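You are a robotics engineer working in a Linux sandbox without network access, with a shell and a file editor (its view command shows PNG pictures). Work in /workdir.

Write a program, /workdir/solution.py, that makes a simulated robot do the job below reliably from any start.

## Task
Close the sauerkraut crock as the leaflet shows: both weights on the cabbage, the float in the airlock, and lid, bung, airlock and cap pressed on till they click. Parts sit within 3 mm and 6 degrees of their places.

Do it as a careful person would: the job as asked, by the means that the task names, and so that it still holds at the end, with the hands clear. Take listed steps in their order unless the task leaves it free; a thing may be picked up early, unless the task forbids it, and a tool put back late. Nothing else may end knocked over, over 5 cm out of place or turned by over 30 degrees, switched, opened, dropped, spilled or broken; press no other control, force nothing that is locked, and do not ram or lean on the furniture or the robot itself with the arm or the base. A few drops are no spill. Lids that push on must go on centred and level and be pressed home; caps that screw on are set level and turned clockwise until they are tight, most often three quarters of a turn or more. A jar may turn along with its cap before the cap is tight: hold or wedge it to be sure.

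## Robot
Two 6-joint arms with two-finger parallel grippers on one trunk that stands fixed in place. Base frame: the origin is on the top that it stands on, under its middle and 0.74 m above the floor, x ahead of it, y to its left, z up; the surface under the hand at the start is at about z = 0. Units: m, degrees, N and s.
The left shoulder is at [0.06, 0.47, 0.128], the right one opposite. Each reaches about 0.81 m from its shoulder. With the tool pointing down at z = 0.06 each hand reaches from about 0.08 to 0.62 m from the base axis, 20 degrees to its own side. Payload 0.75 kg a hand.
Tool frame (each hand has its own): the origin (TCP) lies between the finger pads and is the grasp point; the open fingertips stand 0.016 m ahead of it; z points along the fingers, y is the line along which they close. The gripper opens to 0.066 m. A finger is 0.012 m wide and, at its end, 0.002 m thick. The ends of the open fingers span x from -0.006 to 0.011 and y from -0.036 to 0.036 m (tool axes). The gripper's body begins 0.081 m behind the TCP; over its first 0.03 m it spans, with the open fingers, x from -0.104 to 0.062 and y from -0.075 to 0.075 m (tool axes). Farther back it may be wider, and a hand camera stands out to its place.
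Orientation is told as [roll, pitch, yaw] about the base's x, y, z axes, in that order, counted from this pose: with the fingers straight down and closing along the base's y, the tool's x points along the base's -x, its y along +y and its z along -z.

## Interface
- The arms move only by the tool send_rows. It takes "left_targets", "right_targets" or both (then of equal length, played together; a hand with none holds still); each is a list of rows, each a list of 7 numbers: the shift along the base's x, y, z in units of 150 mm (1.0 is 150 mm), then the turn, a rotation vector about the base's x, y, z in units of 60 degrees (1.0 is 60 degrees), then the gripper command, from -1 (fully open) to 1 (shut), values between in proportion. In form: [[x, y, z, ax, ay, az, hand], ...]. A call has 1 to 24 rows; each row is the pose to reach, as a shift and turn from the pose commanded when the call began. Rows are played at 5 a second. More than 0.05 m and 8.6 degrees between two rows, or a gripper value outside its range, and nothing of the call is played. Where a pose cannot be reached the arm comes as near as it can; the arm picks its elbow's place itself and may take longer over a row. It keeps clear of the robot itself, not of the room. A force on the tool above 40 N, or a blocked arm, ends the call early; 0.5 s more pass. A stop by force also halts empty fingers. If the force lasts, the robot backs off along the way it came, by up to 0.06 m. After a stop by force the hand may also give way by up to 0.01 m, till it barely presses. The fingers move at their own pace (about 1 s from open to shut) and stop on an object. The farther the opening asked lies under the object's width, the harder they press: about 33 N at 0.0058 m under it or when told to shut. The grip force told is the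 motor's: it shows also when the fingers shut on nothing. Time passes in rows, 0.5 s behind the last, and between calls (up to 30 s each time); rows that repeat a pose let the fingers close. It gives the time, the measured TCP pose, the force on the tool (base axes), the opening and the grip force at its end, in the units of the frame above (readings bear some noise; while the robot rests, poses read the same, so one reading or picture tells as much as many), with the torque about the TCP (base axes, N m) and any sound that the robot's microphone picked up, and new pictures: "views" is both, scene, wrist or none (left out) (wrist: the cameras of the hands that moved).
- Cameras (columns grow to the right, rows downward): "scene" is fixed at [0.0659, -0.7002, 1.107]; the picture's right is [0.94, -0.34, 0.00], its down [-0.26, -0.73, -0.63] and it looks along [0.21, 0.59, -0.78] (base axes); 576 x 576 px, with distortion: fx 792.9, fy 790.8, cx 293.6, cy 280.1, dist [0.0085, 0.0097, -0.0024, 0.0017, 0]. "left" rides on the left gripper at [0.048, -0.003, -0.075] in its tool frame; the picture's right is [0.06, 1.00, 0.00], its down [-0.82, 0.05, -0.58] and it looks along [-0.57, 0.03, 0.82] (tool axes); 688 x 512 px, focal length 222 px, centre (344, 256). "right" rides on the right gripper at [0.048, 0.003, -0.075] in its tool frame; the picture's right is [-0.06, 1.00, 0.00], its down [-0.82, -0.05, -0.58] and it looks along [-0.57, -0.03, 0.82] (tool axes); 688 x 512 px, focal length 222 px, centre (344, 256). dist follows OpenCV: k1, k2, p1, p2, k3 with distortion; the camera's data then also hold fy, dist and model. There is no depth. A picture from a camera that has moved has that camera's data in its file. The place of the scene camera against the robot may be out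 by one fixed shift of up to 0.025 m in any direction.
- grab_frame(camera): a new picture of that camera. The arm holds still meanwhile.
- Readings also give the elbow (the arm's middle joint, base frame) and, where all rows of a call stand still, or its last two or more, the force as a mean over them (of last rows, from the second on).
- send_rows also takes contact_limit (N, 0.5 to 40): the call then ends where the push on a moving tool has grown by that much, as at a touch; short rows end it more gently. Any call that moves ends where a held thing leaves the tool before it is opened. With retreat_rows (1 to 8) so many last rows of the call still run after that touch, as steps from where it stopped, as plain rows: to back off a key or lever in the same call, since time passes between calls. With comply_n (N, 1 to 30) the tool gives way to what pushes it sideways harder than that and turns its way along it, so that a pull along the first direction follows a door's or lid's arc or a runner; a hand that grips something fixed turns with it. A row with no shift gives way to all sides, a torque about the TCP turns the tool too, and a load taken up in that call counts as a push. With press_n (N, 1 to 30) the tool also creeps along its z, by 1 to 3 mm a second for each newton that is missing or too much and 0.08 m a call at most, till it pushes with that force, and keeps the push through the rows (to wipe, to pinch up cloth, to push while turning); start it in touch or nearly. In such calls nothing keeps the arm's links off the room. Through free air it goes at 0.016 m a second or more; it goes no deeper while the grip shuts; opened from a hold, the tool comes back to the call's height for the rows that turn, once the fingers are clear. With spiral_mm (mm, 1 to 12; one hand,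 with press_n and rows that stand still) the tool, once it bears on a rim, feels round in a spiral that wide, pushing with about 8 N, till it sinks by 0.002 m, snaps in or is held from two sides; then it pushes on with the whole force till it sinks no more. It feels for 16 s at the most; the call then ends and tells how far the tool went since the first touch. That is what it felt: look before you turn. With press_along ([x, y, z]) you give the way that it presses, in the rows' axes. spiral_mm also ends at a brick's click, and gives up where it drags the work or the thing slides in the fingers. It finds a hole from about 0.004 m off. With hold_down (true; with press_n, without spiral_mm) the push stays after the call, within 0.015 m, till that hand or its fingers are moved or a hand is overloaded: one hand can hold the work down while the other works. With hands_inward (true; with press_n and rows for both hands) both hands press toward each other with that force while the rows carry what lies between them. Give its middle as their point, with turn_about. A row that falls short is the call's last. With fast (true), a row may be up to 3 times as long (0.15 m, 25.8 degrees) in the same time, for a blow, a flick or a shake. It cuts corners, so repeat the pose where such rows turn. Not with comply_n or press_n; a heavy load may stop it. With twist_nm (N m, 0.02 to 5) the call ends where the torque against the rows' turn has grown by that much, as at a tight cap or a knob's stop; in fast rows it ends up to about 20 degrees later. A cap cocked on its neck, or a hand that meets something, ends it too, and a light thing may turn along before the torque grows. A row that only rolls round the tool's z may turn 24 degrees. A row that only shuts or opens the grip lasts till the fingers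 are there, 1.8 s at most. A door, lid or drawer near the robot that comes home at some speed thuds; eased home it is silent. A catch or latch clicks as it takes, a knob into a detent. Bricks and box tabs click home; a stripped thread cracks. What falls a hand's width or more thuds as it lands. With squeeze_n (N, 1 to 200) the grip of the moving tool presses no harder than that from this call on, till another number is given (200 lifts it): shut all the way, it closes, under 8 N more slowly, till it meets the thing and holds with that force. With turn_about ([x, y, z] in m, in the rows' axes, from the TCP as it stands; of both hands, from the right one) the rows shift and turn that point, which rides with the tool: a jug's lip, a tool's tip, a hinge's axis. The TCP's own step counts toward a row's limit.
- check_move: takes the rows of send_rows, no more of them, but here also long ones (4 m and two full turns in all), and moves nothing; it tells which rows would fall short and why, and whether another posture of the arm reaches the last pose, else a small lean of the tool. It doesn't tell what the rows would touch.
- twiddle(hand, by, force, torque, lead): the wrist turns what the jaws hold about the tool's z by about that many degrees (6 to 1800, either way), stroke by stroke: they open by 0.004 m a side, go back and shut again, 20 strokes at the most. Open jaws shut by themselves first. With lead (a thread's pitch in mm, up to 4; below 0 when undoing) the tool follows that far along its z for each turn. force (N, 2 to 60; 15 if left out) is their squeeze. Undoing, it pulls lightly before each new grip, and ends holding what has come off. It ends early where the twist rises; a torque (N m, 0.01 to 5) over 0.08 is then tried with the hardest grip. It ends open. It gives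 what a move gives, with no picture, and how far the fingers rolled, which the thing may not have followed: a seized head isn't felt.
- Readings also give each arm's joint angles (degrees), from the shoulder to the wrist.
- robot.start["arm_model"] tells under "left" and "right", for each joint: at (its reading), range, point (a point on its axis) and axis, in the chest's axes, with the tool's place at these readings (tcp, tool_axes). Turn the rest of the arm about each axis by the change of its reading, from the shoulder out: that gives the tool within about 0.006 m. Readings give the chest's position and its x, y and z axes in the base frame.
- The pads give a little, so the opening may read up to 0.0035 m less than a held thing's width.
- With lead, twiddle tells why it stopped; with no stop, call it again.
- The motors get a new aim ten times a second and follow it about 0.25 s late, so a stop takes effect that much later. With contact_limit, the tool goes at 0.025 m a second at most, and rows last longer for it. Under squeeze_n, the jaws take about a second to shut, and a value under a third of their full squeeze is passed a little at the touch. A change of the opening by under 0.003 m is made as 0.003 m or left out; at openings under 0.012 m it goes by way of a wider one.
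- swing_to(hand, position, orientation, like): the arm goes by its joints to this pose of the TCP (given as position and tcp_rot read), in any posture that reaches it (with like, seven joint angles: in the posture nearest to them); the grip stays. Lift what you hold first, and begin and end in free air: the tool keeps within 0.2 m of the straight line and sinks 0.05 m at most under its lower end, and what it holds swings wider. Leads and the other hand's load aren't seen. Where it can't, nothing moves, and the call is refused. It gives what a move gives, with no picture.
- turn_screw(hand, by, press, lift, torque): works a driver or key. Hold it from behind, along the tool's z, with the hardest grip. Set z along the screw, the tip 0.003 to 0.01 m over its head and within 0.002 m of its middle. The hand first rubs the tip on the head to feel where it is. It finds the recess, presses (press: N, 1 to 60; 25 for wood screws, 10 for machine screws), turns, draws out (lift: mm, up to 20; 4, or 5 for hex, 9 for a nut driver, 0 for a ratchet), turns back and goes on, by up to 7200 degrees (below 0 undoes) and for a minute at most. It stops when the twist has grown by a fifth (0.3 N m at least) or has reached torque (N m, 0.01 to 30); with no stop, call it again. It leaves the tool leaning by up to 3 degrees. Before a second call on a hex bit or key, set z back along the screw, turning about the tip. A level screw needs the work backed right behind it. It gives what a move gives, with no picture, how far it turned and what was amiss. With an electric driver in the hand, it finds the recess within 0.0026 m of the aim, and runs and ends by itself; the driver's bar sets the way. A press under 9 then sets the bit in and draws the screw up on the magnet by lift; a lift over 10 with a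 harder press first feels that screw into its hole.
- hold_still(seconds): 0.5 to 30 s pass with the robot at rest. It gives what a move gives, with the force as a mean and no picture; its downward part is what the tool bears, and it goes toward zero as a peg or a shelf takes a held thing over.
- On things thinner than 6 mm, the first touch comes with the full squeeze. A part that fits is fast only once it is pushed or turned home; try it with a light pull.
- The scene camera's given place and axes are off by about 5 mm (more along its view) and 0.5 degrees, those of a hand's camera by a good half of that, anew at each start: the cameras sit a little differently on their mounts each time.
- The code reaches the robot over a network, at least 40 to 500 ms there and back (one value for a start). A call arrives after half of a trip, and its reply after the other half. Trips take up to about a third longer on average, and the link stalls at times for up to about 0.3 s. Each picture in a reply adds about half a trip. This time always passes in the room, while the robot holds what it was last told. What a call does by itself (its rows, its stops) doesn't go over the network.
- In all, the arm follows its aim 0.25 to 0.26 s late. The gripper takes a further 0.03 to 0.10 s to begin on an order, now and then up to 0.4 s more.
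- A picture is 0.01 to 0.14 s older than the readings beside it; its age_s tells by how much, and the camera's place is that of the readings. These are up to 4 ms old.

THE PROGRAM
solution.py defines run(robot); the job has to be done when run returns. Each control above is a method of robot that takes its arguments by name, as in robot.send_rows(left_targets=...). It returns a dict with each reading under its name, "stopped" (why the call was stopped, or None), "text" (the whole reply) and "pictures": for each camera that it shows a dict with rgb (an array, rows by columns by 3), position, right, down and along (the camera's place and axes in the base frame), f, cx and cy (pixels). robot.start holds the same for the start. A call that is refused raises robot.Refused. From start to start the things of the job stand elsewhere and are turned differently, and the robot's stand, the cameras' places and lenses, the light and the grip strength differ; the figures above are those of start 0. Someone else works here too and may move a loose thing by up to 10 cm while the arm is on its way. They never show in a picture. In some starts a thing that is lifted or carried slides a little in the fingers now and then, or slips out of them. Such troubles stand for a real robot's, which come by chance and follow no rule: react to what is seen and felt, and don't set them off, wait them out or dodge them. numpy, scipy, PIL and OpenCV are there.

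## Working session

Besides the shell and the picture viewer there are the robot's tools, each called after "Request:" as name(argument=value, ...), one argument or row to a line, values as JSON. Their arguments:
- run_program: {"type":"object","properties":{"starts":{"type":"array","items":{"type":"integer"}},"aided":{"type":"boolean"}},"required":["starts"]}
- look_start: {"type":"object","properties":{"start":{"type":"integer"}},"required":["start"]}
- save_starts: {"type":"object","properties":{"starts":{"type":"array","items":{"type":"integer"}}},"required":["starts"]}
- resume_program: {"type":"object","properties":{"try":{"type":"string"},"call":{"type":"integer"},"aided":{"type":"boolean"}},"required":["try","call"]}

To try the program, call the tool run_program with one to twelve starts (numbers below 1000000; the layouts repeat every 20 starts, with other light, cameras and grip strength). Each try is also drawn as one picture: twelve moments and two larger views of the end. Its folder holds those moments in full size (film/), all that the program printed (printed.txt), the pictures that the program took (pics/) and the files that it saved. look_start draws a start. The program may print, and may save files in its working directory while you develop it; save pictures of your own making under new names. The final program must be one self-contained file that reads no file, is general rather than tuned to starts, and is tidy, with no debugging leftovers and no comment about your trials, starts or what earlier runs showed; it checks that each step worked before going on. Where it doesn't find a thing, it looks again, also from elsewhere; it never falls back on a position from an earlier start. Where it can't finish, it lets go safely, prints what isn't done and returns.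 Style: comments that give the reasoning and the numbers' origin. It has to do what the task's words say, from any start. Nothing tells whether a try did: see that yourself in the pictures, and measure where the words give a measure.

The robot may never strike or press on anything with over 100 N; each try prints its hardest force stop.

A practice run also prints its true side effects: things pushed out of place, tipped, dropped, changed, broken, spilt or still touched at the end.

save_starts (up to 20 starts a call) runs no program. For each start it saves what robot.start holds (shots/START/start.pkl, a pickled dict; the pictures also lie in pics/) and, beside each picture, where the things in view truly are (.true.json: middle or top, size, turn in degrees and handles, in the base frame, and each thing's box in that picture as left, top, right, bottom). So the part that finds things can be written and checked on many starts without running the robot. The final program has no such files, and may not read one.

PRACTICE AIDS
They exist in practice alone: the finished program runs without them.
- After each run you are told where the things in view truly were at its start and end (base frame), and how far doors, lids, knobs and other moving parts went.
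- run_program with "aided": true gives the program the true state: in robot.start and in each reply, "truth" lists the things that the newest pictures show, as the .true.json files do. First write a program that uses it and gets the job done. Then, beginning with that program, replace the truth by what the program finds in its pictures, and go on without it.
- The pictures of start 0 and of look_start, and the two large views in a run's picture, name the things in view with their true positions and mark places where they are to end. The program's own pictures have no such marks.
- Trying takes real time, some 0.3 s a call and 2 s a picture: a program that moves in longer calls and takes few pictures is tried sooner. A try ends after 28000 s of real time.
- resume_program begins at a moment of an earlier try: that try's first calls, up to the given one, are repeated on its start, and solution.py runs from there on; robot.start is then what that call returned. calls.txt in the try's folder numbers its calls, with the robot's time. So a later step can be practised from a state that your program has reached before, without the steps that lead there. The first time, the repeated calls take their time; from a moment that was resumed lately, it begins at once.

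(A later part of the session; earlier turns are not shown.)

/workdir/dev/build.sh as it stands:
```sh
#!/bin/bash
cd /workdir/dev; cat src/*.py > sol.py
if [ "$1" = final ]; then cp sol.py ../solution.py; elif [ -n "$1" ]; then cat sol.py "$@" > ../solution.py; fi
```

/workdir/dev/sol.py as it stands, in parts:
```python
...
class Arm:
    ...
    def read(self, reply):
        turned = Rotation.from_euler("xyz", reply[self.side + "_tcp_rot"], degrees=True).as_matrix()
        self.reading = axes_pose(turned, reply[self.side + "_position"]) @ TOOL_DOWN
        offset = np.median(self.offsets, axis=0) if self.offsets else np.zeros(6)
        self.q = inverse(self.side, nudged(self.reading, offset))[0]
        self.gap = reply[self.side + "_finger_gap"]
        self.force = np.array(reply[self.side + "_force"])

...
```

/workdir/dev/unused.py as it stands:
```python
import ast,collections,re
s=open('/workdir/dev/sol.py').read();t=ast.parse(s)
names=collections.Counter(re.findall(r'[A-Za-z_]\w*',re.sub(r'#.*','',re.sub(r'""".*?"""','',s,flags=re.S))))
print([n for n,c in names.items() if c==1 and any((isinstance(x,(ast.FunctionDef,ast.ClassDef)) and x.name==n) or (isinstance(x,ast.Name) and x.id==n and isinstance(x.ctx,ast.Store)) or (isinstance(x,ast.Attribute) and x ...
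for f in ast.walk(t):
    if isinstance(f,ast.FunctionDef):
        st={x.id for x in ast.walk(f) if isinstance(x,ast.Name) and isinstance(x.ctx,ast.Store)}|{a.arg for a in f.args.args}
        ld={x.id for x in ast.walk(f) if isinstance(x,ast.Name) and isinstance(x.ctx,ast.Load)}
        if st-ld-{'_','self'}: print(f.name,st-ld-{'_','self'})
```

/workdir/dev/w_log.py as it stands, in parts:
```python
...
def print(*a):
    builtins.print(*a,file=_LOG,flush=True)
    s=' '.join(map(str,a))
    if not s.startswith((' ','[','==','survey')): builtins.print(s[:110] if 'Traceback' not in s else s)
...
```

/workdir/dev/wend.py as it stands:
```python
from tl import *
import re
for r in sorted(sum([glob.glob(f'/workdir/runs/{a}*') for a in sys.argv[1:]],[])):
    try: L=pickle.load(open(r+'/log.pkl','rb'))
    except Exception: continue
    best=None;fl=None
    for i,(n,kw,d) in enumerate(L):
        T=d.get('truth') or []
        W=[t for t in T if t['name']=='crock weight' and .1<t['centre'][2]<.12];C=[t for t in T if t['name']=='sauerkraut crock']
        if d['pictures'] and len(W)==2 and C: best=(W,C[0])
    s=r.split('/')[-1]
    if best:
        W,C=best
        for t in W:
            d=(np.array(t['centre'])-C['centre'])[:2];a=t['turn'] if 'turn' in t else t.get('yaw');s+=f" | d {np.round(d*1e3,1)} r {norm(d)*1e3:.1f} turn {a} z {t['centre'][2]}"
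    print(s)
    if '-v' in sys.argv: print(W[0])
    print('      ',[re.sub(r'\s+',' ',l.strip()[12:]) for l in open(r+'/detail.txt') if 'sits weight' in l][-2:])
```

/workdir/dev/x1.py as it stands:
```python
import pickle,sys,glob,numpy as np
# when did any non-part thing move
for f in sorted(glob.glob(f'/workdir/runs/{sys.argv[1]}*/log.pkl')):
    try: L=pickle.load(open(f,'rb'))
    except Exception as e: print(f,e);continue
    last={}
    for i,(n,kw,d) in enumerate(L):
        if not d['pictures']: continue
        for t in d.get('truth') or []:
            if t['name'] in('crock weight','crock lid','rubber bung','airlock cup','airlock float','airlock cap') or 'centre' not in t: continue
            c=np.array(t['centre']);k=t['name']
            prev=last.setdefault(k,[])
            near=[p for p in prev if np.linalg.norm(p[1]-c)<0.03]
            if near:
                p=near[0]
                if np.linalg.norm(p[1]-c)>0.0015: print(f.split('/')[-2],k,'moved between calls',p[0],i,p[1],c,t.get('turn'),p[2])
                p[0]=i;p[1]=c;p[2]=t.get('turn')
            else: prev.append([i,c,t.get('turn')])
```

Request:
run_program(
  starts=[482,485,488,491,494,496,498,499,600,603,609,615],
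  aided=true,
)

```text
start 482: the program ran to its end; ended at 577 s after 345 calls; force stops 0; side effects: none; picture: runs/053_start482/film.png
truly, at the start (base frame, m): sauerkraut crock middle [0.193, 0.019, 0.068], turned 139.0 degrees; crock weight middle [0.434, 0.137, 0.016], turned 179.0 degrees; crock weight middle [0.394, -0.021, 0.016], turned 180.0 degrees; airlock float middle [0.315, 0.347, 0.018], turned -90.0 degrees; crock lid middle [0.31, -0.225, 0.018], turned -150.0 degrees; rubber bung middle [0.388, 0.278, 0.013], turned -162.0 degrees; airlock cup middle [0.569, -0.031, 0.019], turned 68.0 degrees; airlock cap middle [0.527, -0.308, 0.008], turned 157.0 degrees; leaflet middle [0.633, 0.245, 0.133], turned -88.0 degrees
truly, at the end (base frame, m): sauerkraut crock middle [0.193, 0.019, 0.068], turned 139.0 degrees; airlock float middle [0.191, 0.019, 0.207], turned -139.0 degrees; crock lid middle [0.193, 0.019, 0.145], turned -129.0 degrees; rubber bung middle [0.193, 0.019, 0.162], turned 149.0 degrees; airlock cup middle [0.193, 0.019, 0.192], turned -109.0 degrees; airlock cap middle [0.193, 0.019, 0.226], turned -144.0 degrees; leaflet middle [0.633, 0.245, 0.133], turned -88.0 degrees; canning jar middle [0.7, -0.52, 0.083], turned -77.0 degrees
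The crock is closed.
END MB 198 cpu 45 t 576.6 calls 346

start 485: the program ran to its end; ended at 664 s after 335 calls; force stops 0; side effects: none; picture: runs/053_start485/film.png
truly, at the start (base frame, m): sauerkraut crock middle [0.214, -0.028, 0.068], turned 102.0 degrees; crock weight middle [0.163, 0.198, 0.016], turned -136.0 degrees; crock weight middle [0.303, 0.23, 0.016], turned 121.0 degrees; airlock float middle [0.412, 0.247, 0.018], turned 37.0 degrees; crock lid middle [0.1, -0.273, 0.018], turned -104.0 degrees; rubber bung middle [0.266, 0.367, 0.013], turned -29.0 degrees; airlock cup middle [0.353, 0.095, 0.019], turned 88.0 degrees; airlock cap middle [0.365, -0.251, 0.008], turned 169.0 degrees; leaflet middle [0.585, 0.292, 0.133], turned -84.0 degrees; mason jar middle [0.6, -0.29, 0.063], turned -99.0 degrees; mason jar middle [0.612, -0.4, 0.063], turned -88.0 degrees
truly, at the end (base frame, m): sauerkraut crock middle [0.214, -0.028, 0.068], turned 102.0 degrees; airlock float middle [0.213, -0.028, 0.207], turned 0.0 degrees; crock lid middle [0.214, -0.028, 0.145], turned -4.0 degrees; rubber bung middle [0.214, -0.028, 0.162], turned -79.0 degrees; airlock cup middle [0.214, -0.028, 0.192], turned 101.0 degrees; airlock cap middle [0.214, -0.028, 0.226], turned -152.0 degrees; canning jar middle [0.6, -0.52, 0.083], turned -77.0 degrees; leaflet middle [0.585, 0.292, 0.133], turned -84.0 degrees; mason jar middle [0.612, -0.4, 0.063], turned -88.0 degrees; mason jar middle [0.6, -0.29, 0.063], turned -99.0 degrees
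The crock is closed.
END MB 199 cpu 44 t 663.5 calls 336

start 488: the program ran to its end; ended at 754 s after 416 calls; force stops 0; side effects: none; picture: runs/053_start488/film.png
truly, at the start (base frame, m): sauerkraut crock middle [0.384, 0.288, 0.068], turned 9.0 degrees; crock weight middle [0.404, 0.476, 0.016], turned -137.0 degrees; crock weight middle [0.422, 0.037, 0.016], turned 179.0 degrees; airlock float middle [0.186, 0.329, 0.018], turned 172.0 degrees; crock lid middle [0.271, -0.227, 0.018], turned 114.0 degrees; rubber bung middle [0.31, 0.11, 0.013], turned 156.0 degrees; airlock cup middle [0.649, -0.094, 0.019], turned -128.0 degrees; airlock cap middle [0.482, -0.25, 0.008], turned -82.0 degrees; leaflet middle [0.661, 0.323, 0.133], turned -92.0 degrees
truly, at the end (base frame, m): sauerkraut crock middle [0.384, 0.288, 0.068], turned 9.0 degrees; crock lid middle [0.384, 0.288, 0.145], turned 35.0 degrees; rubber bung middle [0.384, 0.288, 0.162], turned 177.0 degrees; airlock cup middle [0.384, 0.288, 0.192], turned 145.0 degrees; airlock cap middle [0.384, 0.288, 0.226], turned 28.0 degrees; leaflet middle [0.661, 0.323, 0.133], turned -92.0 degrees; canning jar middle [0.7, -0.52, 0.083], turned -77.0 degrees
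Setback: the left arm was stopped: stopped in row 12 (left hand): the held thing left the tool; the commanded 
aside airlock
aside cap
The crock is closed.
END MB 211 cpu 61 t 754.0 calls 417

start 491: the program ran to its end; ended at 728 s after 373 calls; force stops 0; side effects: none; picture: runs/053_start491/film.png
truly, at the start (base frame, m): sauerkraut crock middle [0.31, -0.018, 0.068], turned -110.0 degrees; crock weight middle [0.267, 0.32, 0.016], turned -46.0 degrees; crock weight middle [0.397, 0.183, 0.016], turned 85.0 degrees; airlock float middle [0.546, 0.096, 0.018], turned 75.0 degrees; crock lid middle [0.286, -0.238, 0.018], turned -178.0 degrees; rubber bung middle [0.402, 0.483, 0.013], turned 152.0 degrees; airlock cup middle [0.681, -0.159, 0.019], turned 68.0 degrees; airlock cap middle [0.424, -0.185, 0.008], turned 15.0 degrees; leaflet middle [0.684, 0.322, 0.133], turned -89.0 degrees
truly, at the end (base frame, m): sauerkraut crock middle [0.31, -0.018, 0.068], turned -110.0 degrees; airlock float middle [0.31, -0.019, 0.207], turned 49.0 degrees; crock lid middle [0.31, -0.018, 0.145], turned -166.0 degrees; rubber bung middle [0.31, -0.018, 0.162], turned 83.0 degrees; airlock cup middle [0.31, -0.018, 0.192], turned -165.0 degrees; airlock cap middle [0.31, -0.018, 0.226], turned 35.0 degrees; leaflet middle [0.684, 0.322, 0.133], turned -89.0 degrees; canning jar middle [0.7, -0.52, 0.083], turned -77.0 degrees
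aside airlock
The crock is closed.
END MB 199 cpu 52 t 727.8 calls 374

start 494: the program ran to its end; ended at 552 s after 324 calls; force stops 0; side effects: none; picture: runs/053_start494/film.png
truly, at the start (base frame, m): sauerkraut crock middle [0.182, -0.097, 0.068], turned -19.0 degrees; crock weight middle [0.366, -0.053, 0.016], turned 20.0 degrees; crock weight middle [0.396, 0.081, 0.016], turned -100.0 degrees; airlock float middle [0.093, 0.229, 0.018], turned 139.0 degrees; crock lid middle [0.293, -0.337, 0.018], turned 53.0 degrees; rubber bung middle [0.243, 0.126, 0.013], turned 48.0 degrees; airlock cup middle [0.517, -0.256, 0.019], turned -90.0 degrees; mason jar middle [0.6, -0.39, 0.063], turned -99.0 degrees; mason jar middle [0.612, -0.5, 0.063], turned -88.0 degrees; leaflet middle [0.57, 0.139, 0.133], turned -89.0 degrees; canning jar middle [0.6, -0.62, 0.083], turned -77.0 degrees
truly, at the end (base frame, m): sauerkraut crock middle [0.182, -0.097, 0.068], turned -19.0 degrees; crock weight middle [0.152, -0.108, 0.114], turned 110.0 degrees; crock weight middle [0.212, -0.087, 0.114], turned -70.0 degrees; crock lid middle [0.182, -0.097, 0.145], turned 102.0 degrees; rubber bung middle [0.182, -0.097, 0.162], turned 44.0 degrees; airlock cup middle [0.182, -0.097, 0.192], turned -108.0 degrees; airlock cap middle [0.182, -0.097, 0.226], turned -24.0 degrees; mason jar middle [0.6, -0.39, 0.063], turned -99.0 degrees; mason jar middle [0.612, -0.5, 0.063], turned -88.0 degrees; canning jar middle [0.6, -0.62, 0.083], turned -77.0 degrees; leaflet middle [0.57, 0.139, 0.133], turned -89.0 degrees
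The crock is closed.
END MB 199 cpu 43 t 551.7 calls 325

start 496: the program ran to its end; ended at 684 s after 367 calls; force stops 0; side effects: none; picture: runs/053_start496/film.png
truly, at the start (base frame, m): sauerkraut crock middle [0.308, -0.076, 0.068], turned 48.0 degrees; crock weight middle [0.326, 0.115, 0.016], turned 81.0 degrees; crock weight middle [0.284, 0.344, 0.016], turned 135.0 degrees; airlock float middle [0.219, 0.12, 0.018], turned 76.0 degrees; crock lid middle [0.182, -0.307, 0.018], turned -76.0 degrees; rubber bung middle [0.489, 0.121, 0.013], turned -71.0 degrees; airlock cup middle [0.586, -0.195, 0.019], turned -137.0 degrees; airlock cap middle [0.421, -0.282, 0.008], turned -17.0 degrees; leaflet middle [0.677, 0.177, 0.133], turned -89.0 degrees
truly, at the end (base frame, m): sauerkraut crock middle [0.308, -0.076, 0.068], turned 48.0 degrees; crock lid middle [0.308, -0.076, 0.145], turned -75.0 degrees; rubber bung middle [0.308, -0.076, 0.162], turned -105.0 degrees; airlock cup middle [0.308, -0.076, 0.192], turned -133.0 degrees; airlock cap middle [0.308, -0.076, 0.226], turned 5.0 degrees
aside airlock
The crock is closed.
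END MB 202 cpu 52 t 684.1 calls 368

start 498: the program ran to its end; ended at 689 s after 372 calls; force stops 0; side effects: none; picture: runs/053_start498/film.png
truly, at the start (base frame, m): sauerkraut crock middle [0.414, 0.117, 0.068], turned -14.0 degrees; crock weight middle [0.188, 0.153, 0.016], turned 126.0 degrees; crock weight middle [0.375, 0.315, 0.016], turned 37.0 degrees; airlock float middle [0.511, 0.379, 0.018], turned -77.0 degrees; crock lid middle [0.362, -0.13, 0.018], turned 159.0 degrees; rubber bung middle [0.398, 0.465, 0.013], turned -126.0 degrees; airlock cup middle [0.588, 0.031, 0.019], turned 69.0 degrees; airlock cap middle [0.555, -0.124, 0.008], turned 139.0 degrees; mason jar middle [0.7, -0.24, 0.063], turned -99.0 degrees
truly, at the end (base frame, m): sauerkraut crock middle [0.414, 0.117, 0.068], turned -14.0 degrees; airlock float middle [0.413, 0.117, 0.207], turned -105.0 degrees; crock lid middle [0.414, 0.117, 0.145], turned 171.0 degrees; rubber bung middle [0.414, 0.117, 0.162], turned -167.0 degrees; airlock cup middle [0.414, 0.117, 0.192], turned -125.0 degrees; airlock cap middle [0.414, 0.117, 0.226], turned 99.0 degrees; leaflet middle [0.68, 0.353, 0.133], turned -85.0 degrees; canning jar middle [0.7, -0.47, 0.083], turned -77.0 degrees
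Setback: the airlock isn't where it was
aside airlock
The crock is closed.
END MB 227 cpu 64 t 689.4 calls 373

start 499: the program ran to its end; ended at 639 s after 366 calls; force stops 0; side effects: none; picture: runs/053_start499/film.png
truly, at the start (base frame, m): sauerkraut crock middle [0.359, -0.086, 0.068], turned 178.0 degrees; crock weight middle [0.307, 0.186, 0.016], turned 15.0 degrees; crock weight middle [0.318, 0.377, 0.016], turned 97.0 degrees; airlock float middle [0.475, 0.044, 0.018], turned 157.0 degrees; crock lid middle [0.332, -0.366, 0.018], turned 175.0 degrees; rubber bung middle [0.512, 0.288, 0.013], turned 81.0 degrees; airlock cup middle [0.613, -0.219, 0.019], turned 136.0 degrees; airlock cap middle [0.546, -0.35, 0.008], turned -137.0 degrees; mason jar middle [0.7, -0.39, 0.063], turned -99.0 degrees
truly, at the end (base frame, m): sauerkraut crock middle [0.359, -0.086, 0.068], turned 178.0 degrees; airlock float middle [0.359, -0.087, 0.207], turned -161.0 degrees; crock lid middle [0.359, -0.086, 0.145], turned -155.0 degrees; rubber bung middle [0.359, -0.086, 0.162], turned 109.0 degrees; airlock cup middle [0.359, -0.086, 0.192], turned -130.0 degrees; airlock cap middle [0.359, -0.086, 0.226], turned -107.0 degrees
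aside airlock
The crock is closed.
END MB 198 cpu 52 t 639.2 calls 367

start 600: the program ran to its end; ended at 665 s after 338 calls; force stops 0; side effects: none; picture: runs/053_start600/film.png
truly, at the start (base frame, m): sauerkraut crock middle [0.341, 0.085, 0.068], turned 61.0 degrees; crock weight middle [0.341, 0.34, 0.016], turned 21.0 degrees; crock weight middle [0.481, 0.448, 0.016], turned -11.0 degrees; airlock float middle [0.205, 0.469, 0.018], turned -35.0 degrees; crock lid middle [0.29, -0.219, 0.018], turned 116.0 degrees; rubber bung middle [0.361, 0.486, 0.013], turned -116.0 degrees; airlock cup middle [0.5, 0.171, 0.019], turned 73.0 degrees; airlock cap middle [0.568, -0.052, 0.008], turned -35.0 degrees; leaflet middle [0.69, 0.277, 0.133], turned -84.0 degrees
truly, at the end (base frame, m): sauerkraut crock middle [0.341, 0.084, 0.068], turned 61.0 degrees; airlock float middle [0.341, 0.085, 0.207], turned 125.0 degrees; crock lid middle [0.341, 0.084, 0.145], turned -31.0 degrees; rubber bung middle [0.341, 0.084, 0.162], turned -177.0 degrees; airlock cup middle [0.341, 0.084, 0.192], turned 123.0 degrees; airlock cap middle [0.341, 0.084, 0.226], turned 15.0 degrees; canning jar middle [0.7, -0.47, 0.083], turned -77.0 degrees
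Setback: the weight isn't where it was
The crock is closed.
END MB 204 cpu 45 t 664.7 calls 339

start 603: the program ran to its end; ended at 755 s after 369 calls; force stops 0; side effects: none; picture: runs/053_start603/film.png
truly, at the start (base frame, m): sauerkraut crock middle [0.178, 0.088, 0.068], turned 77.0 degrees; crock weight middle [0.26, 0.29, 0.016], turned -89.0 degrees; crock weight middle [0.357, 0.145, 0.016], turned 175.0 degrees; airlock float middle [0.403, 0.334, 0.018], turned 122.0 degrees; crock lid middle [0.243, -0.232, 0.018], turned 137.0 degrees; rubber bung middle [0.34, 0.221, 0.013], turned 10.0 degrees; airlock cup middle [0.608, 0.036, 0.019], turned 151.0 degrees; airlock cap middle [0.508, -0.253, 0.008], turned -171.0 degrees; mason jar middle [0.65, -0.24, 0.063], turned -99.0 degrees; leaflet middle [0.633, 0.354, 0.133], turned -85.0 degrees
truly, at the end (base frame, m): sauerkraut crock middle [0.178, 0.087, 0.068], turned 77.0 degrees; airlock float middle [0.177, 0.088, 0.207], turned 83.0 degrees; crock lid middle [0.178, 0.087, 0.145], turned 148.0 degrees; rubber bung middle [0.178, 0.087, 0.162], turned -69.0 degrees; airlock cup middle [0.178, 0.087, 0.192], turned -145.0 degrees; airlock cap middle [0.178, 0.087, 0.226], turned -121.0 degrees; leaflet middle [0.633, 0.354, 0.133], turned -85.0 degrees; canning jar middle [0.65, -0.47, 0.083], turned -77.0 degrees; mason jar middle [0.662, -0.35, 0.063], turned -88.0 degrees
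Setback: the weight isn't where it was
aside airlock
The crock is closed.
END MB 204 cpu 58 t 754.9 calls 370

start 609: the program ran to its end; ended at 631 s after 372 calls; force stops 0; side effects: none; picture: runs/053_start609/film.png
truly, at the start (base frame, m): sauerkraut crock middle [0.342, 0.058, 0.068], turned -137.0 degrees; crock weight middle [0.422, 0.485, 0.016], turned 19.0 degrees; crock weight middle [0.433, 0.272, 0.016], turned 138.0 degrees; airlock float middle [0.243, 0.302, 0.018], turned 48.0 degrees; crock lid middle [0.205, -0.252, 0.018], turned -166.0 degrees; rubber bung middle [0.3, 0.303, 0.013], turned 153.0 degrees; airlock cup middle [0.544, -0.005, 0.019], turned 177.0 degrees; airlock cap middle [0.478, -0.235, 0.008], turned -173.0 degrees
truly, at the end (base frame, m): sauerkraut crock middle [0.342, 0.058, 0.068], turned -137.0 degrees; airlock float middle [0.342, 0.058, 0.207], turned 37.0 degrees; crock lid middle [0.342, 0.058, 0.145], turned 37.0 degrees; rubber bung middle [0.342, 0.058, 0.162], turned 124.0 degrees; airlock cup middle [0.342, 0.058, 0.192], turned -165.0 degrees; airlock cap middle [0.342, 0.058, 0.226], turned 107.0 degrees; canning jar middle [0.7, -0.52, 0.083], turned -77.0 degrees; leaflet middle [0.709, 0.335, 0.133], turned -89.0 degrees
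Setback: the weight isn't where it was
aside airlock
The crock is closed.
END MB 204 cpu 55 t 631.2 calls 373

start 615: the program ran to its end; ended at 670 s after 382 calls; force stops 0; side effects: none; picture: runs/053_start615/film.png
truly, at the start (base frame, m): sauerkraut crock middle [0.32, 0.044, 0.068], turned -84.0 degrees; crock weight middle [0.321, 0.39, 0.016], turned -3.0 degrees; crock weight middle [0.372, 0.215, 0.016], turned -60.0 degrees; airlock float middle [0.496, 0.128, 0.018], turned -54.0 degrees; crock lid middle [0.192, -0.219, 0.018], turned 115.0 degrees; rubber bung middle [0.466, 0.34, 0.013], turned -65.0 degrees; airlock cup middle [0.182, 0.065, 0.019], turned -112.0 degrees; airlock cap middle [0.498, -0.186, 0.008], turned 134.0 degrees; leaflet middle [0.633, 0.208, 0.133], turned -88.0 degrees; mason jar middle [0.65, -0.29, 0.063], turned -99.0 degrees
truly, at the end (base frame, m): sauerkraut crock middle [0.32, 0.044, 0.068], turned -84.0 degrees; airlock float middle [0.319, 0.045, 0.207], turned -74.0 degrees; crock lid middle [0.32, 0.044, 0.145], turned 94.0 degrees; rubber bung middle [0.32, 0.044, 0.162], turned -94.0 degrees; airlock cup middle [0.32, 0.044, 0.192], turned 121.0 degrees; airlock cap middle [0.32, 0.044, 0.226], turned 163.0 degrees; canning jar middle [0.65, -0.52, 0.083], turned -77.0 degrees; mason jar middle [0.662, -0.4, 0.063], turned -88.0 degrees; mason jar middle [0.65, -0.29, 0.063], turned -99.0 degrees; leaflet middle [0.633, 0.208, 0.133], turned -88.0 degrees
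Setback: the left arm was stopped: stopped in row 10 (left hand): the held thing left the tool; the commanded 
aside airlock
The crock is closed.
END MB 211 cpu 56 t 669.8 calls 383
```

```bash
cd /workdir/dev; ./build.sh final; python x1.py 053 2>&1 | cut -c1-220 | tail -30; python y11.py 053; cat > y12.py <<'E'
import glob,re,sys,numpy as np
np.set_printoptions(precision=2,suppress=True,linewidth=200)
R={}
for f in sorted(sum([glob.glob(f'/workdir/runs/{p}*/detail.txt') for p in sys.argv[1:]],[])):
    for blk in open(f).read().split('== ')[1:]:
        if not blk.startswith('insert'): continue
        L=[l for l in blk.split('\n') if l.startswith('   lower')]
        if len(L)<3: continue
        P=np.array([x.split() for x in re.findall(r'\[(.*?)\]',L[2].split(' ang ')[0])],float)
        R.setdefault(blk.split()[1],[]).append((np.hypot(*P[0,:2]),np.hypot(*P[1,:2]),L[1].count('[')-3,len(L)>4))
for n,r in R.items():
    A=np.array(r);print(n,len(A),'lined up',np.percentile(A[:,0],[50,90,100]),'next step',np.percentile(A[:,1],[50,90,100]),'calls',A[:,2].mean().round(1),'caught',A[:,3].sum())
E
python y12.py 053
```

```text
insert lid 12 {'press': 12} double 0
   F [17.9 19.6 20.  21.4 24. ] sink [1.7 2.  2.4 2.7]
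   none: []
insert bung 12 {'press': 12} double 0
   F [14.  23.4 25.8 29.2 29.4] sink [1.4 1.6 1.8 3.6]
   none: []
insert airlock 12 {'press': 12} double 0
   F [18.8 24.3 24.9 25.8 27.3] sink [1.4 2.  2.1 2.3]
   none: []
insert cap 12 {'press': 12} double 0
   F [16.6 21.2 24.4 27.9 29.5] sink [1.4 1.7 1.9 2.5]
   none: []
weight 24 lined up [0.51 0.99 1.2 ] next step [0.68 1.31 1.57] calls 4.0 caught 0.0
lid 12 lined up [0.43 0.87 1.97] next step [0.71 0.95 1.  ] calls 3.8 caught 0.0
bung 12 lined up [0.48 1.16 1.81] next step [0.52 1.64 1.99] calls 3.8 caught 0.0
airlock 12 lined up [0.47 0.61 1.24] next step [0.59 1.41 1.43] calls 3.1 caught 0.0
float 12 lined up [0.41 0.89 1.  ] next step [0.82 1.82 2.11] calls 4.9 caught 0.0
cap 12 lined up [0.41 0.54 0.6 ] next step [0.52 0.97 2.21] calls 2.8 caught 0.0
```

```bash
cd /workdir/dev; cat x1.py | head -20; python wend.py 053 2>&1 | cut -c1-200 | tail -14; python w10.py 053 2>&1 | cut -c1-200 | tail -14; cmp sol.py ../solution.py; python unused.py; awk 'length>120' sol.py; cp -r src src_v11
```

```text
import pickle,sys,glob,numpy as np
# when did any non-part thing move
for f in sorted(glob.glob(f'/workdir/runs/{sys.argv[1]}*/log.pkl')):
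    try: L=pickle.load(open(f,'rb'))
    except Exception as e: print(f,e);continue
    last={}
    for i,(n,kw,d) in enumerate(L):
        if not d['pictures']: continue
        for t in d.get('truth') or []:
            if t['name'] in('crock weight','crock lid','rubber bung','airlock cup','airlock float','airlock cap') or 'centre' not in t: continue
            c=np.array(t['centre']);k=t['name']
            prev=last.setdefault(k,[])
            near=[p for p in prev if np.linalg.norm(p[1]-c)<0.03]
            if near:
                p=near[0]
                if np.linalg.norm(p[1]-c)>0.0015: print(f.split('/')[-2],k,'moved between calls',p[0],i,p[1],c,t.get('turn'),p[2])
                p[0]=i;p[1]=c;p[2]=t.get('turn')
            else: prev.append([i,c,t.get('turn')])
053_start496 | d [31. 10.] r 32.6 turn -70.0 z 0.114 | d [-29. -14.] r 32.2 turn 111.0 z 0.114
       ['True [ 0.2 -1.4 -0.1]mm [ -0.2 0. 110.7]deg', 'True [ 0.9 0.3 -0.1]mm [ -0.2 -0. -69.6]deg']
053_start498 | d [-22. -24.] r 32.6 turn 140.0 z 0.114 | d [19. 25.] r 31.4 turn -39.0 z 0.114
       ['True [-0.9 0.9 -0.3]mm [ 0.1 -0. 140.4]deg', 'True [-0.9 0.7 -0.3]mm [ -0.1 0. -39.4]deg']
053_start499 | d [-30. -10.] r 31.6 turn 110.0 z 0.114 | d [30. 11.] r 32.0 turn -70.0 z 0.114
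       ['True [-0.2 -0.1 -0.2]mm [ -0.1 -0. 110.3]deg', 'True [-0. 0.2 -0.2]mm [ -0.2 -0. -70. ]deg']
053_start600 | d [-28. -15.] r 31.8 turn 119.0 z 0.114 | d [28. 16.] r 32.2 turn -60.0 z 0.114
       ['True [ 0.4 -0.1 -0.2]mm [ 0. 0.1 -60.6]deg', 'True [-0.8 0.5 -0.1]mm [ -0.2 -0. 118.9]deg']
053_start603 | d [ 15. -28.] r 31.8 turn -151.0 z 0.114 | d [-16.  28.] r 32.2 turn 29.0 z 0.114
       ['True [ 0. -0.4 -0.3]mm [-0. -0. 29.9]deg', 'True [-0.6 -0.9 -0.2]mm [ 0.1 0.1 -150.3]deg']
053_start609 | d [30. 12.] r 32.3 turn -70.0 z 0.114 | d [-30. -12.] r 32.3 turn 110.0 z 0.114
       ['True [-0.5 0.5 -0.3]mm [ -0.1 0.1 -69.9]deg', 'True [-0.2 -1.4 -0.3]mm [ -0.1 -0. 110.1]deg']
053_start615 | d [-16. -27.] r 31.4 turn 150.0 z 0.114 | d [14. 28.] r 31.3 turn -30.0 z 0.114
       ['True [-1.6 -0.1 -0.3]mm [ -0.1 0. -30.2]deg', 'True [-0.9 0.8 -0.3]mm [ -0.1 -0.1 149.6]deg']
053_start482 Fmax 29 [179] bung sup 0.61; [181] bung sup 0.61
053_start485 Fmax 29 
053_start488 Fmax 30 take lid glide miss [ 2.1 -3.2 23.2]mm [-2.1 -
053_start491 Fmax 25 
053_start494 Fmax 30 
053_start496 Fmax 23 insert weight glide miss [ -6.9  13.7 -12. ]mm [ 0.
053_start498 Fmax 22 [207] airlock sup None
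053_start499 Fmax 25 
053_start600 Fmax 29 [35] weight sup None; insert cap: lower#4 2.6
053_start603 Fmax 28 [35] weight sup None
053_start609 Fmax 26 [35] weight sup None; [216] airlock sup 0.62; [218] airlock sup 0.61
053_start615 Fmax 26  is now the measured one ['heard: thud']; insert cap: lower#4 2.6
['numpy', 'run']
edges {'eye'}
```

Request:
run_program(
  starts=[512,513,514,515,516,517,518,519,520,521,522,523],
)

```text
start 512: the program ran to its end; ended at 681 s after 336 calls; force stops 0; side effects: none; picture: runs/054_start512/film.png
truly, at the start (base frame, m): sauerkraut crock middle [0.292, -0.023, 0.068], turned -146.0 degrees; crock weight middle [0.33, 0.489, 0.016], turned 134.0 degrees; crock weight middle [0.334, 0.156, 0.016], turned 1.0 degrees; airlock float middle [0.277, 0.24, 0.018], turned 54.0 degrees; crock lid middle [0.359, -0.287, 0.018], turned -162.0 degrees; rubber bung middle [0.168, 0.226, 0.013], turned -88.0 degrees; airlock cup middle [0.604, -0.077, 0.019], turned 32.0 degrees; airlock cap middle [0.54, -0.238, 0.008], turned -66.0 degrees; leaflet middle [0.602, 0.244, 0.133], turned -100.0 degrees; mason jar middle [0.65, -0.29, 0.063], turned -99.0 degrees; mason jar middle [0.662, -0.4, 0.063], turned -88.0 degrees
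truly, at the end (base frame, m): sauerkraut crock middle [0.292, -0.023, 0.068], turned -146.0 degrees; airlock float middle [0.293, -0.023, 0.207], turned -109.0 degrees; crock lid middle [0.292, -0.023, 0.145], turned -125.0 degrees; rubber bung middle [0.292, -0.023, 0.162], turned -84.0 degrees; airlock cup middle [0.292, -0.023, 0.192], turned -110.0 degrees; airlock cap middle [0.292, -0.023, 0.226], turned -40.0 degrees; canning jar middle [0.65, -0.52, 0.083], turned -77.0 degrees; leaflet middle [0.602, 0.244, 0.133], turned -100.0 degrees; mason jar middle [0.662, -0.4, 0.063], turned -88.0 degrees; mason jar middle [0.65, -0.29, 0.063], turned -99.0 degrees
The crock is closed.

start 513: the program ran to its end; ended at 670 s after 364 calls; force stops 0; side effects: none; picture: runs/054_start513/film.png
truly, at the start (base frame, m): sauerkraut crock middle [0.22, -0.06, 0.068], turned -90.0 degrees; crock weight middle [0.081, 0.132, 0.016], turned -70.0 degrees; crock weight middle [0.258, 0.114, 0.016], turned -30.0 degrees; airlock float middle [0.065, 0.306, 0.018], turned -50.0 degrees; crock lid middle [0.298, -0.463, 0.018], turned -44.0 degrees; rubber bung middle [0.211, 0.254, 0.013], turned 100.0 degrees; airlock cup middle [0.095, -0.118, 0.019], turned 83.0 degrees; airlock cap middle [0.372, -0.035, 0.008], turned -136.0 degrees; leaflet middle [0.531, 0.193, 0.133], turned -88.0 degrees; mason jar middle [0.55, -0.39, 0.063], turned -99.0 degrees
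truly, at the end (base frame, m): sauerkraut crock middle [0.22, -0.06, 0.068], turned -90.0 degrees; crock lid middle [0.22, -0.06, 0.145], turned 16.0 degrees; rubber bung middle [0.22, -0.06, 0.162], turned -68.0 degrees; airlock cup middle [0.22, -0.06, 0.192], turned -129.0 degrees; airlock cap middle [0.22, -0.06, 0.226], turned -150.0 degrees; mason jar middle [0.55, -0.39, 0.063], turned -99.0 degrees; mason jar middle [0.562, -0.5, 0.063], turned -88.0 degrees; canning jar middle [0.55, -0.62, 0.083], turned -77.0 degrees; leaflet middle [0.531, 0.193, 0.133], turned -88.0 degrees
Setback: the cap isn't where it was
The crock is closed.

start 514: the program ran to its end; ended at 586 s after 325 calls; force stops 0; side effects: none; picture: runs/054_start514/film.png
truly, at the start (base frame, m): sauerkraut crock middle [0.182, -0.097, 0.068], turned -19.0 degrees; crock weight middle [0.366, -0.053, 0.016], turned 20.0 degrees; crock weight middle [0.396, 0.081, 0.016], turned -100.0 degrees; airlock float middle [0.093, 0.229, 0.018], turned 139.0 degrees; crock lid middle [0.293, -0.337, 0.018], turned 53.0 degrees; rubber bung middle [0.243, 0.126, 0.013], turned 48.0 degrees; airlock cup middle [0.517, -0.256, 0.019], turned -90.0 degrees; airlock cap middle [0.512, -0.126, 0.008], turned -64.0 degrees; mason jar middle [0.6, -0.39, 0.063], turned -99.0 degrees
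truly, at the end (base frame, m): sauerkraut crock middle [0.182, -0.097, 0.068], turned -19.0 degrees; crock weight middle [0.153, -0.108, 0.114], turned 110.0 degrees; crock weight middle [0.212, -0.086, 0.114], turned -70.0 degrees; crock lid middle [0.182, -0.097, 0.145], turned 101.0 degrees; rubber bung middle [0.182, -0.097, 0.162], turned 48.0 degrees; airlock cup middle [0.182, -0.097, 0.192], turned -100.0 degrees; airlock cap middle [0.182, -0.097, 0.226], turned -24.0 degrees; mason jar middle [0.6, -0.39, 0.063], turned -99.0 degrees; mason jar middle [0.612, -0.5, 0.063], turned -88.0 degrees; canning jar middle [0.6, -0.62, 0.083], turned -77.0 degrees; leaflet middle [0.57, 0.139, 0.133], turned -89.0 degrees
The crock is closed.

start 515: the program ran to its end; ended at 653 s after 387 calls; force stops 0; side effects: none; picture: runs/054_start515/film.png
truly, at the start (base frame, m): sauerkraut crock middle [0.32, 0.044, 0.068], turned -84.0 degrees; crock weight middle [0.321, 0.39, 0.016], turned -3.0 degrees; crock weight middle [0.372, 0.215, 0.016], turned -60.0 degrees; airlock float middle [0.496, 0.128, 0.018], turned -54.0 degrees; crock lid middle [0.192, -0.219, 0.018], turned 115.0 degrees; rubber bung middle [0.466, 0.339, 0.013], turned -65.0 degrees; airlock cup middle [0.182, 0.065, 0.019], turned -112.0 degrees; airlock cap middle [0.498, -0.186, 0.008], turned 134.0 degrees; leaflet middle [0.633, 0.208, 0.133], turned -88.0 degrees; mason jar middle [0.65, -0.29, 0.063], turned -99.0 degrees
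truly, at the end (base frame, m): sauerkraut crock middle [0.32, 0.044, 0.068], turned -84.0 degrees; airlock float middle [0.32, 0.044, 0.207], turned -124.0 degrees; crock lid middle [0.32, 0.044, 0.145], turned -15.0 degrees; rubber bung middle [0.32, 0.044, 0.162], turned -95.0 degrees; airlock cup middle [0.32, 0.044, 0.192], turned 118.0 degrees; airlock cap middle [0.32, 0.044, 0.226], turned 167.0 degrees; canning jar middle [0.65, -0.52, 0.083], turned -77.0 degrees; mason jar middle [0.662, -0.4, 0.063], turned -88.0 degrees; mason jar middle [0.65, -0.29, 0.063], turned -99.0 degrees; leaflet middle [0.633, 0.208, 0.133], turned -88.0 degrees
Setback: the right arm was stopped: stopped in row 9 (right hand): the held thing left the tool; the commanded pose is now the measured one
Setback: the float isn't where it was
The crock is closed.

start 516: the program ran to its end; ended at 610 s after 362 calls; force stops 0; side effects: none; picture: runs/054_start516/film.png
truly, at the start (base frame, m): sauerkraut crock middle [0.308, -0.076, 0.068], turned 48.0 degrees; crock weight middle [0.326, 0.115, 0.016], turned 81.0 degrees; crock weight middle [0.284, 0.344, 0.016], turned 135.0 degrees; airlock float middle [0.219, 0.12, 0.018], turned 76.0 degrees; crock lid middle [0.182, -0.307, 0.018], turned -76.0 degrees; rubber bung middle [0.489, 0.121, 0.013], turned -71.0 degrees; airlock cup middle [0.586, -0.195, 0.019], turned -137.0 degrees; airlock cap middle [0.421, -0.282, 0.008], turned -17.0 degrees; leaflet middle [0.677, 0.177, 0.133], turned -89.0 degrees; mason jar middle [0.7, -0.39, 0.063], turned -99.0 degrees; mason jar middle [0.712, -0.5, 0.063], turned -88.0 degrees
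truly, at the end (base frame, m): sauerkraut crock middle [0.308, -0.076, 0.068], turned 48.0 degrees; crock lid middle [0.308, -0.076, 0.145], turned -55.0 degrees; rubber bung middle [0.308, -0.076, 0.162], turned -103.0 degrees; airlock cup middle [0.308, -0.076, 0.192], turned -110.0 degrees; airlock cap middle [0.308, -0.076, 0.226], turned 3.0 degrees
Setback: the lid isn't where it was
The crock is closed.

start 517: the program ran to its end; ended at 707 s after 340 calls; force stops 0; side effects: none; picture: runs/054_start517/film.png
truly, at the start (base frame, m): sauerkraut crock middle [0.478, -0.013, 0.068], turned -19.0 degrees; crock weight middle [0.178, 0.296, 0.016], turned -121.0 degrees; crock weight middle [0.225, 0.461, 0.016], turned 108.0 degrees; airlock float middle [0.277, 0.185, 0.018], turned 140.0 degrees; crock lid middle [0.206, -0.224, 0.018], turned -100.0 degrees; rubber bung middle [0.325, 0.363, 0.013], turned 177.0 degrees; airlock cup middle [0.245, -0.034, 0.019], turned 130.0 degrees; airlock cap middle [0.456, -0.19, 0.008], turned -120.0 degrees; leaflet middle [0.528, 0.406, 0.133], turned -85.0 degrees
truly, at the end (base frame, m): sauerkraut crock middle [0.478, -0.013, 0.068], turned -19.0 degrees; crock lid middle [0.478, -0.013, 0.145], turned 90.0 degrees; rubber bung middle [0.478, -0.013, 0.162], turned 6.0 degrees; airlock cup middle [0.478, -0.013, 0.192], turned -140.0 degrees; airlock cap middle [0.478, -0.013, 0.226], turned 170.0 degrees; leaflet middle [0.528, 0.406, 0.133], turned -85.0 degrees; canning jar middle [0.6, -0.52, 0.083], turned -77.0 degrees; mason jar middle [0.612, -0.4, 0.063], turned -88.0 degrees; mason jar middle [0.6, -0.29, 0.063], turned -99.0 degrees
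The crock is closed.

start 518: the program ran to its end; ended at 629 s after 364 calls; force stops 0; side effects: none; picture: runs/054_start518/film.png
truly, at the start (base frame, m): sauerkraut crock middle [0.414, 0.117, 0.068], turned -14.0 degrees; crock weight middle [0.188, 0.153, 0.016], turned 126.0 degrees; crock weight middle [0.375, 0.315, 0.016], turned 37.0 degrees; airlock float middle [0.511, 0.379, 0.018], turned -77.0 degrees; crock lid middle [0.362, -0.13, 0.018], turned 159.0 degrees; rubber bung middle [0.398, 0.465, 0.013], turned -126.0 degrees; airlock cup middle [0.588, 0.031, 0.019], turned 69.0 degrees; airlock cap middle [0.555, -0.124, 0.008], turned 139.0 degrees; leaflet middle [0.68, 0.353, 0.133], turned -85.0 degrees
truly, at the end (base frame, m): sauerkraut crock middle [0.414, 0.117, 0.068], turned -14.0 degrees; airlock float middle [0.412, 0.116, 0.207], turned -105.0 degrees; crock lid middle [0.413, 0.116, 0.145], turned -180.0 degrees; rubber bung middle [0.413, 0.116, 0.162], turned -166.0 degrees; airlock cup middle [0.413, 0.116, 0.192], turned 116.0 degrees; airlock cap middle [0.413, 0.116, 0.226], turned 99.0 degrees; leaflet middle [0.68, 0.353, 0.133], turned -85.0 degrees; canning jar middle [0.7, -0.47, 0.083], turned -77.0 degrees
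The crock is closed.

start 519: the program ran to its end; ended at 804 s after 400 calls; force stops 0; side effects: none; picture: runs/054_start519/film.png
truly, at the start (base frame, m): sauerkraut crock middle [0.359, -0.086, 0.068], turned 178.0 degrees; crock weight middle [0.307, 0.186, 0.016], turned 15.0 degrees; crock weight middle [0.318, 0.377, 0.016], turned 97.0 degrees; airlock float middle [0.475, 0.044, 0.018], turned 157.0 degrees; crock lid middle [0.332, -0.366, 0.018], turned 175.0 degrees; rubber bung middle [0.512, 0.288, 0.013], turned 81.0 degrees; airlock cup middle [0.613, -0.219, 0.019], turned 136.0 degrees; airlock cap middle [0.546, -0.35, 0.008], turned -137.0 degrees; leaflet middle [0.684, 0.18, 0.133], turned -91.0 degrees
truly, at the end (base frame, m): sauerkraut crock middle [0.359, -0.085, 0.068], turned 178.0 degrees; airlock float middle [0.36, -0.086, 0.207], turned -160.0 degrees; crock lid middle [0.359, -0.085, 0.145], turned -154.0 degrees; rubber bung middle [0.359, -0.085, 0.162], turned 109.0 degrees; airlock cup middle [0.359, -0.085, 0.192], turned -107.0 degrees; airlock cap middle [0.359, -0.085, 0.226], turned -103.0 degrees
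Setback: the left arm was stopped: stopped in row 7 (left hand): the held thing left the tool; the commanded pose is now the measured one
The crock is closed.

start 520: the program ran to its end; ended at 680 s after 329 calls; force stops 0; side effects: none; picture: runs/054_start520/film.png
truly, at the start (base frame, m): sauerkraut crock middle [0.341, 0.085, 0.068], turned 61.0 degrees; crock weight middle [0.341, 0.34, 0.016], turned 21.0 degrees; crock weight middle [0.481, 0.449, 0.016], turned -11.0 degrees; airlock float middle [0.205, 0.469, 0.018], turned -35.0 degrees; crock lid middle [0.29, -0.219, 0.018], turned 116.0 degrees; rubber bung middle [0.361, 0.486, 0.013], turned -116.0 degrees; airlock cup middle [0.5, 0.171, 0.019], turned 73.0 degrees; airlock cap middle [0.568, -0.052, 0.008], turned -35.0 degrees; leaflet middle [0.69, 0.278, 0.133], turned -84.0 degrees; mason jar middle [0.7, -0.24, 0.063], turned -99.0 degrees
truly, at the end (base frame, m): sauerkraut crock middle [0.341, 0.085, 0.068], turned 61.0 degrees; airlock float middle [0.341, 0.085, 0.207], turned 125.0 degrees; crock lid middle [0.341, 0.085, 0.145], turned -33.0 degrees; rubber bung middle [0.341, 0.085, 0.162], turned -179.0 degrees; airlock cup middle [0.341, 0.085, 0.192], turned 130.0 degrees; airlock cap middle [0.341, 0.085, 0.226], turned 14.0 degrees; canning jar middle [0.7, -0.47, 0.083], turned -77.0 degrees
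The crock is closed.

start 521: the program ran to its end; ended at 672 s after 358 calls; force stops 0; side effects: none; picture: runs/054_start521/film.png
truly, at the start (base frame, m): sauerkraut crock middle [0.27, -0.017, 0.068], turned -96.0 degrees; crock weight middle [0.158, 0.263, 0.016], turned -49.0 degrees; crock weight middle [0.381, 0.202, 0.016], turned -50.0 degrees; airlock float middle [0.467, 0.056, 0.018], turned 6.0 degrees; crock lid middle [0.255, -0.289, 0.018], turned 30.0 degrees; rubber bung middle [0.213, 0.371, 0.013], turned -44.0 degrees; airlock cup middle [0.452, -0.017, 0.019], turned -152.0 degrees; airlock cap middle [0.56, 0.063, 0.008], turned 166.0 degrees; leaflet middle [0.667, 0.36, 0.133], turned -88.0 degrees
truly, at the end (base frame, m): sauerkraut crock middle [0.27, -0.017, 0.068], turned -96.0 degrees; crock lid middle [0.27, -0.017, 0.145], turned 46.0 degrees; rubber bung middle [0.27, -0.017, 0.162], turned 156.0 degrees; airlock cup middle [0.27, -0.017, 0.192], turned -120.0 degrees; airlock cap middle [0.27, -0.017, 0.226], turned 126.0 degrees; leaflet middle [0.667, 0.36, 0.133], turned -88.0 degrees; canning jar middle [0.7, -0.52, 0.083], turned -77.0 degrees
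The crock is closed.

start 522: the program ran to its end; ended at 592 s after 345 calls; force stops 0; side effects: none; picture: runs/054_start522/film.png
truly, at the start (base frame, m): sauerkraut crock middle [0.193, 0.019, 0.068], turned 139.0 degrees; crock weight middle [0.434, 0.137, 0.016], turned 179.0 degrees; crock weight middle [0.394, -0.021, 0.016], turned 180.0 degrees; airlock float middle [0.315, 0.347, 0.018], turned -90.0 degrees; crock lid middle [0.31, -0.225, 0.018], turned -150.0 degrees; rubber bung middle [0.388, 0.278, 0.013], turned -162.0 degrees; airlock cup middle [0.569, -0.031, 0.019], turned 68.0 degrees; airlock cap middle [0.527, -0.308, 0.008], turned 157.0 degrees; leaflet middle [0.633, 0.245, 0.133], turned -88.0 degrees
truly, at the end (base frame, m): sauerkraut crock middle [0.193, 0.019, 0.068], turned 139.0 degrees; airlock float middle [0.192, 0.018, 0.207], turned -142.0 degrees; crock lid middle [0.193, 0.019, 0.145], turned -119.0 degrees; rubber bung middle [0.193, 0.019, 0.162], turned 138.0 degrees; airlock cup middle [0.193, 0.019, 0.192], turned -100.0 degrees; airlock cap middle [0.193, 0.019, 0.226], turned -144.0 degrees; leaflet middle [0.633, 0.245, 0.133], turned -88.0 degrees; canning jar middle [0.7, -0.52, 0.083], turned -77.0 degrees
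Setback: the weight isn't where it was
The crock is closed.

start 523: the program ran to its end; ended at 651 s after 397 calls; force stops 0; side effects: none; picture: runs/054_start523/film.png
truly, at the start (base frame, m): sauerkraut crock middle [0.178, 0.088, 0.068], turned 77.0 degrees; crock weight middle [0.26, 0.29, 0.016], turned -89.0 degrees; crock weight middle [0.357, 0.145, 0.016], turned 175.0 degrees; airlock float middle [0.403, 0.334, 0.018], turned 122.0 degrees; crock lid middle [0.243, -0.232, 0.018], turned 137.0 degrees; rubber bung middle [0.34, 0.221, 0.013], turned 10.0 degrees; airlock cup middle [0.608, 0.036, 0.019], turned 151.0 degrees; airlock cap middle [0.508, -0.253, 0.008], turned -171.0 degrees
truly, at the end (base frame, m): sauerkraut crock middle [0.178, 0.088, 0.068], turned 77.0 degrees; airlock float middle [0.177, 0.087, 0.207], turned 136.0 degrees; crock lid middle [0.178, 0.088, 0.145], turned 148.0 degrees; rubber bung middle [0.178, 0.088, 0.162], turned -109.0 degrees; airlock cup middle [0.178, 0.088, 0.192], turned -147.0 degrees; airlock cap middle [0.178, 0.088, 0.226], turned -121.0 degrees; leaflet middle [0.633, 0.354, 0.133], turned -85.0 degrees; canning jar middle [0.65, -0.47, 0.083], turned -77.0 degrees; mason jar middle [0.662, -0.35, 0.063], turned -88.0 degrees
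Setback: the left arm was stopped: stopped in row 7 (left hand): the held thing left the tool; the commanded pose is now the measured one
The crock is closed.
```

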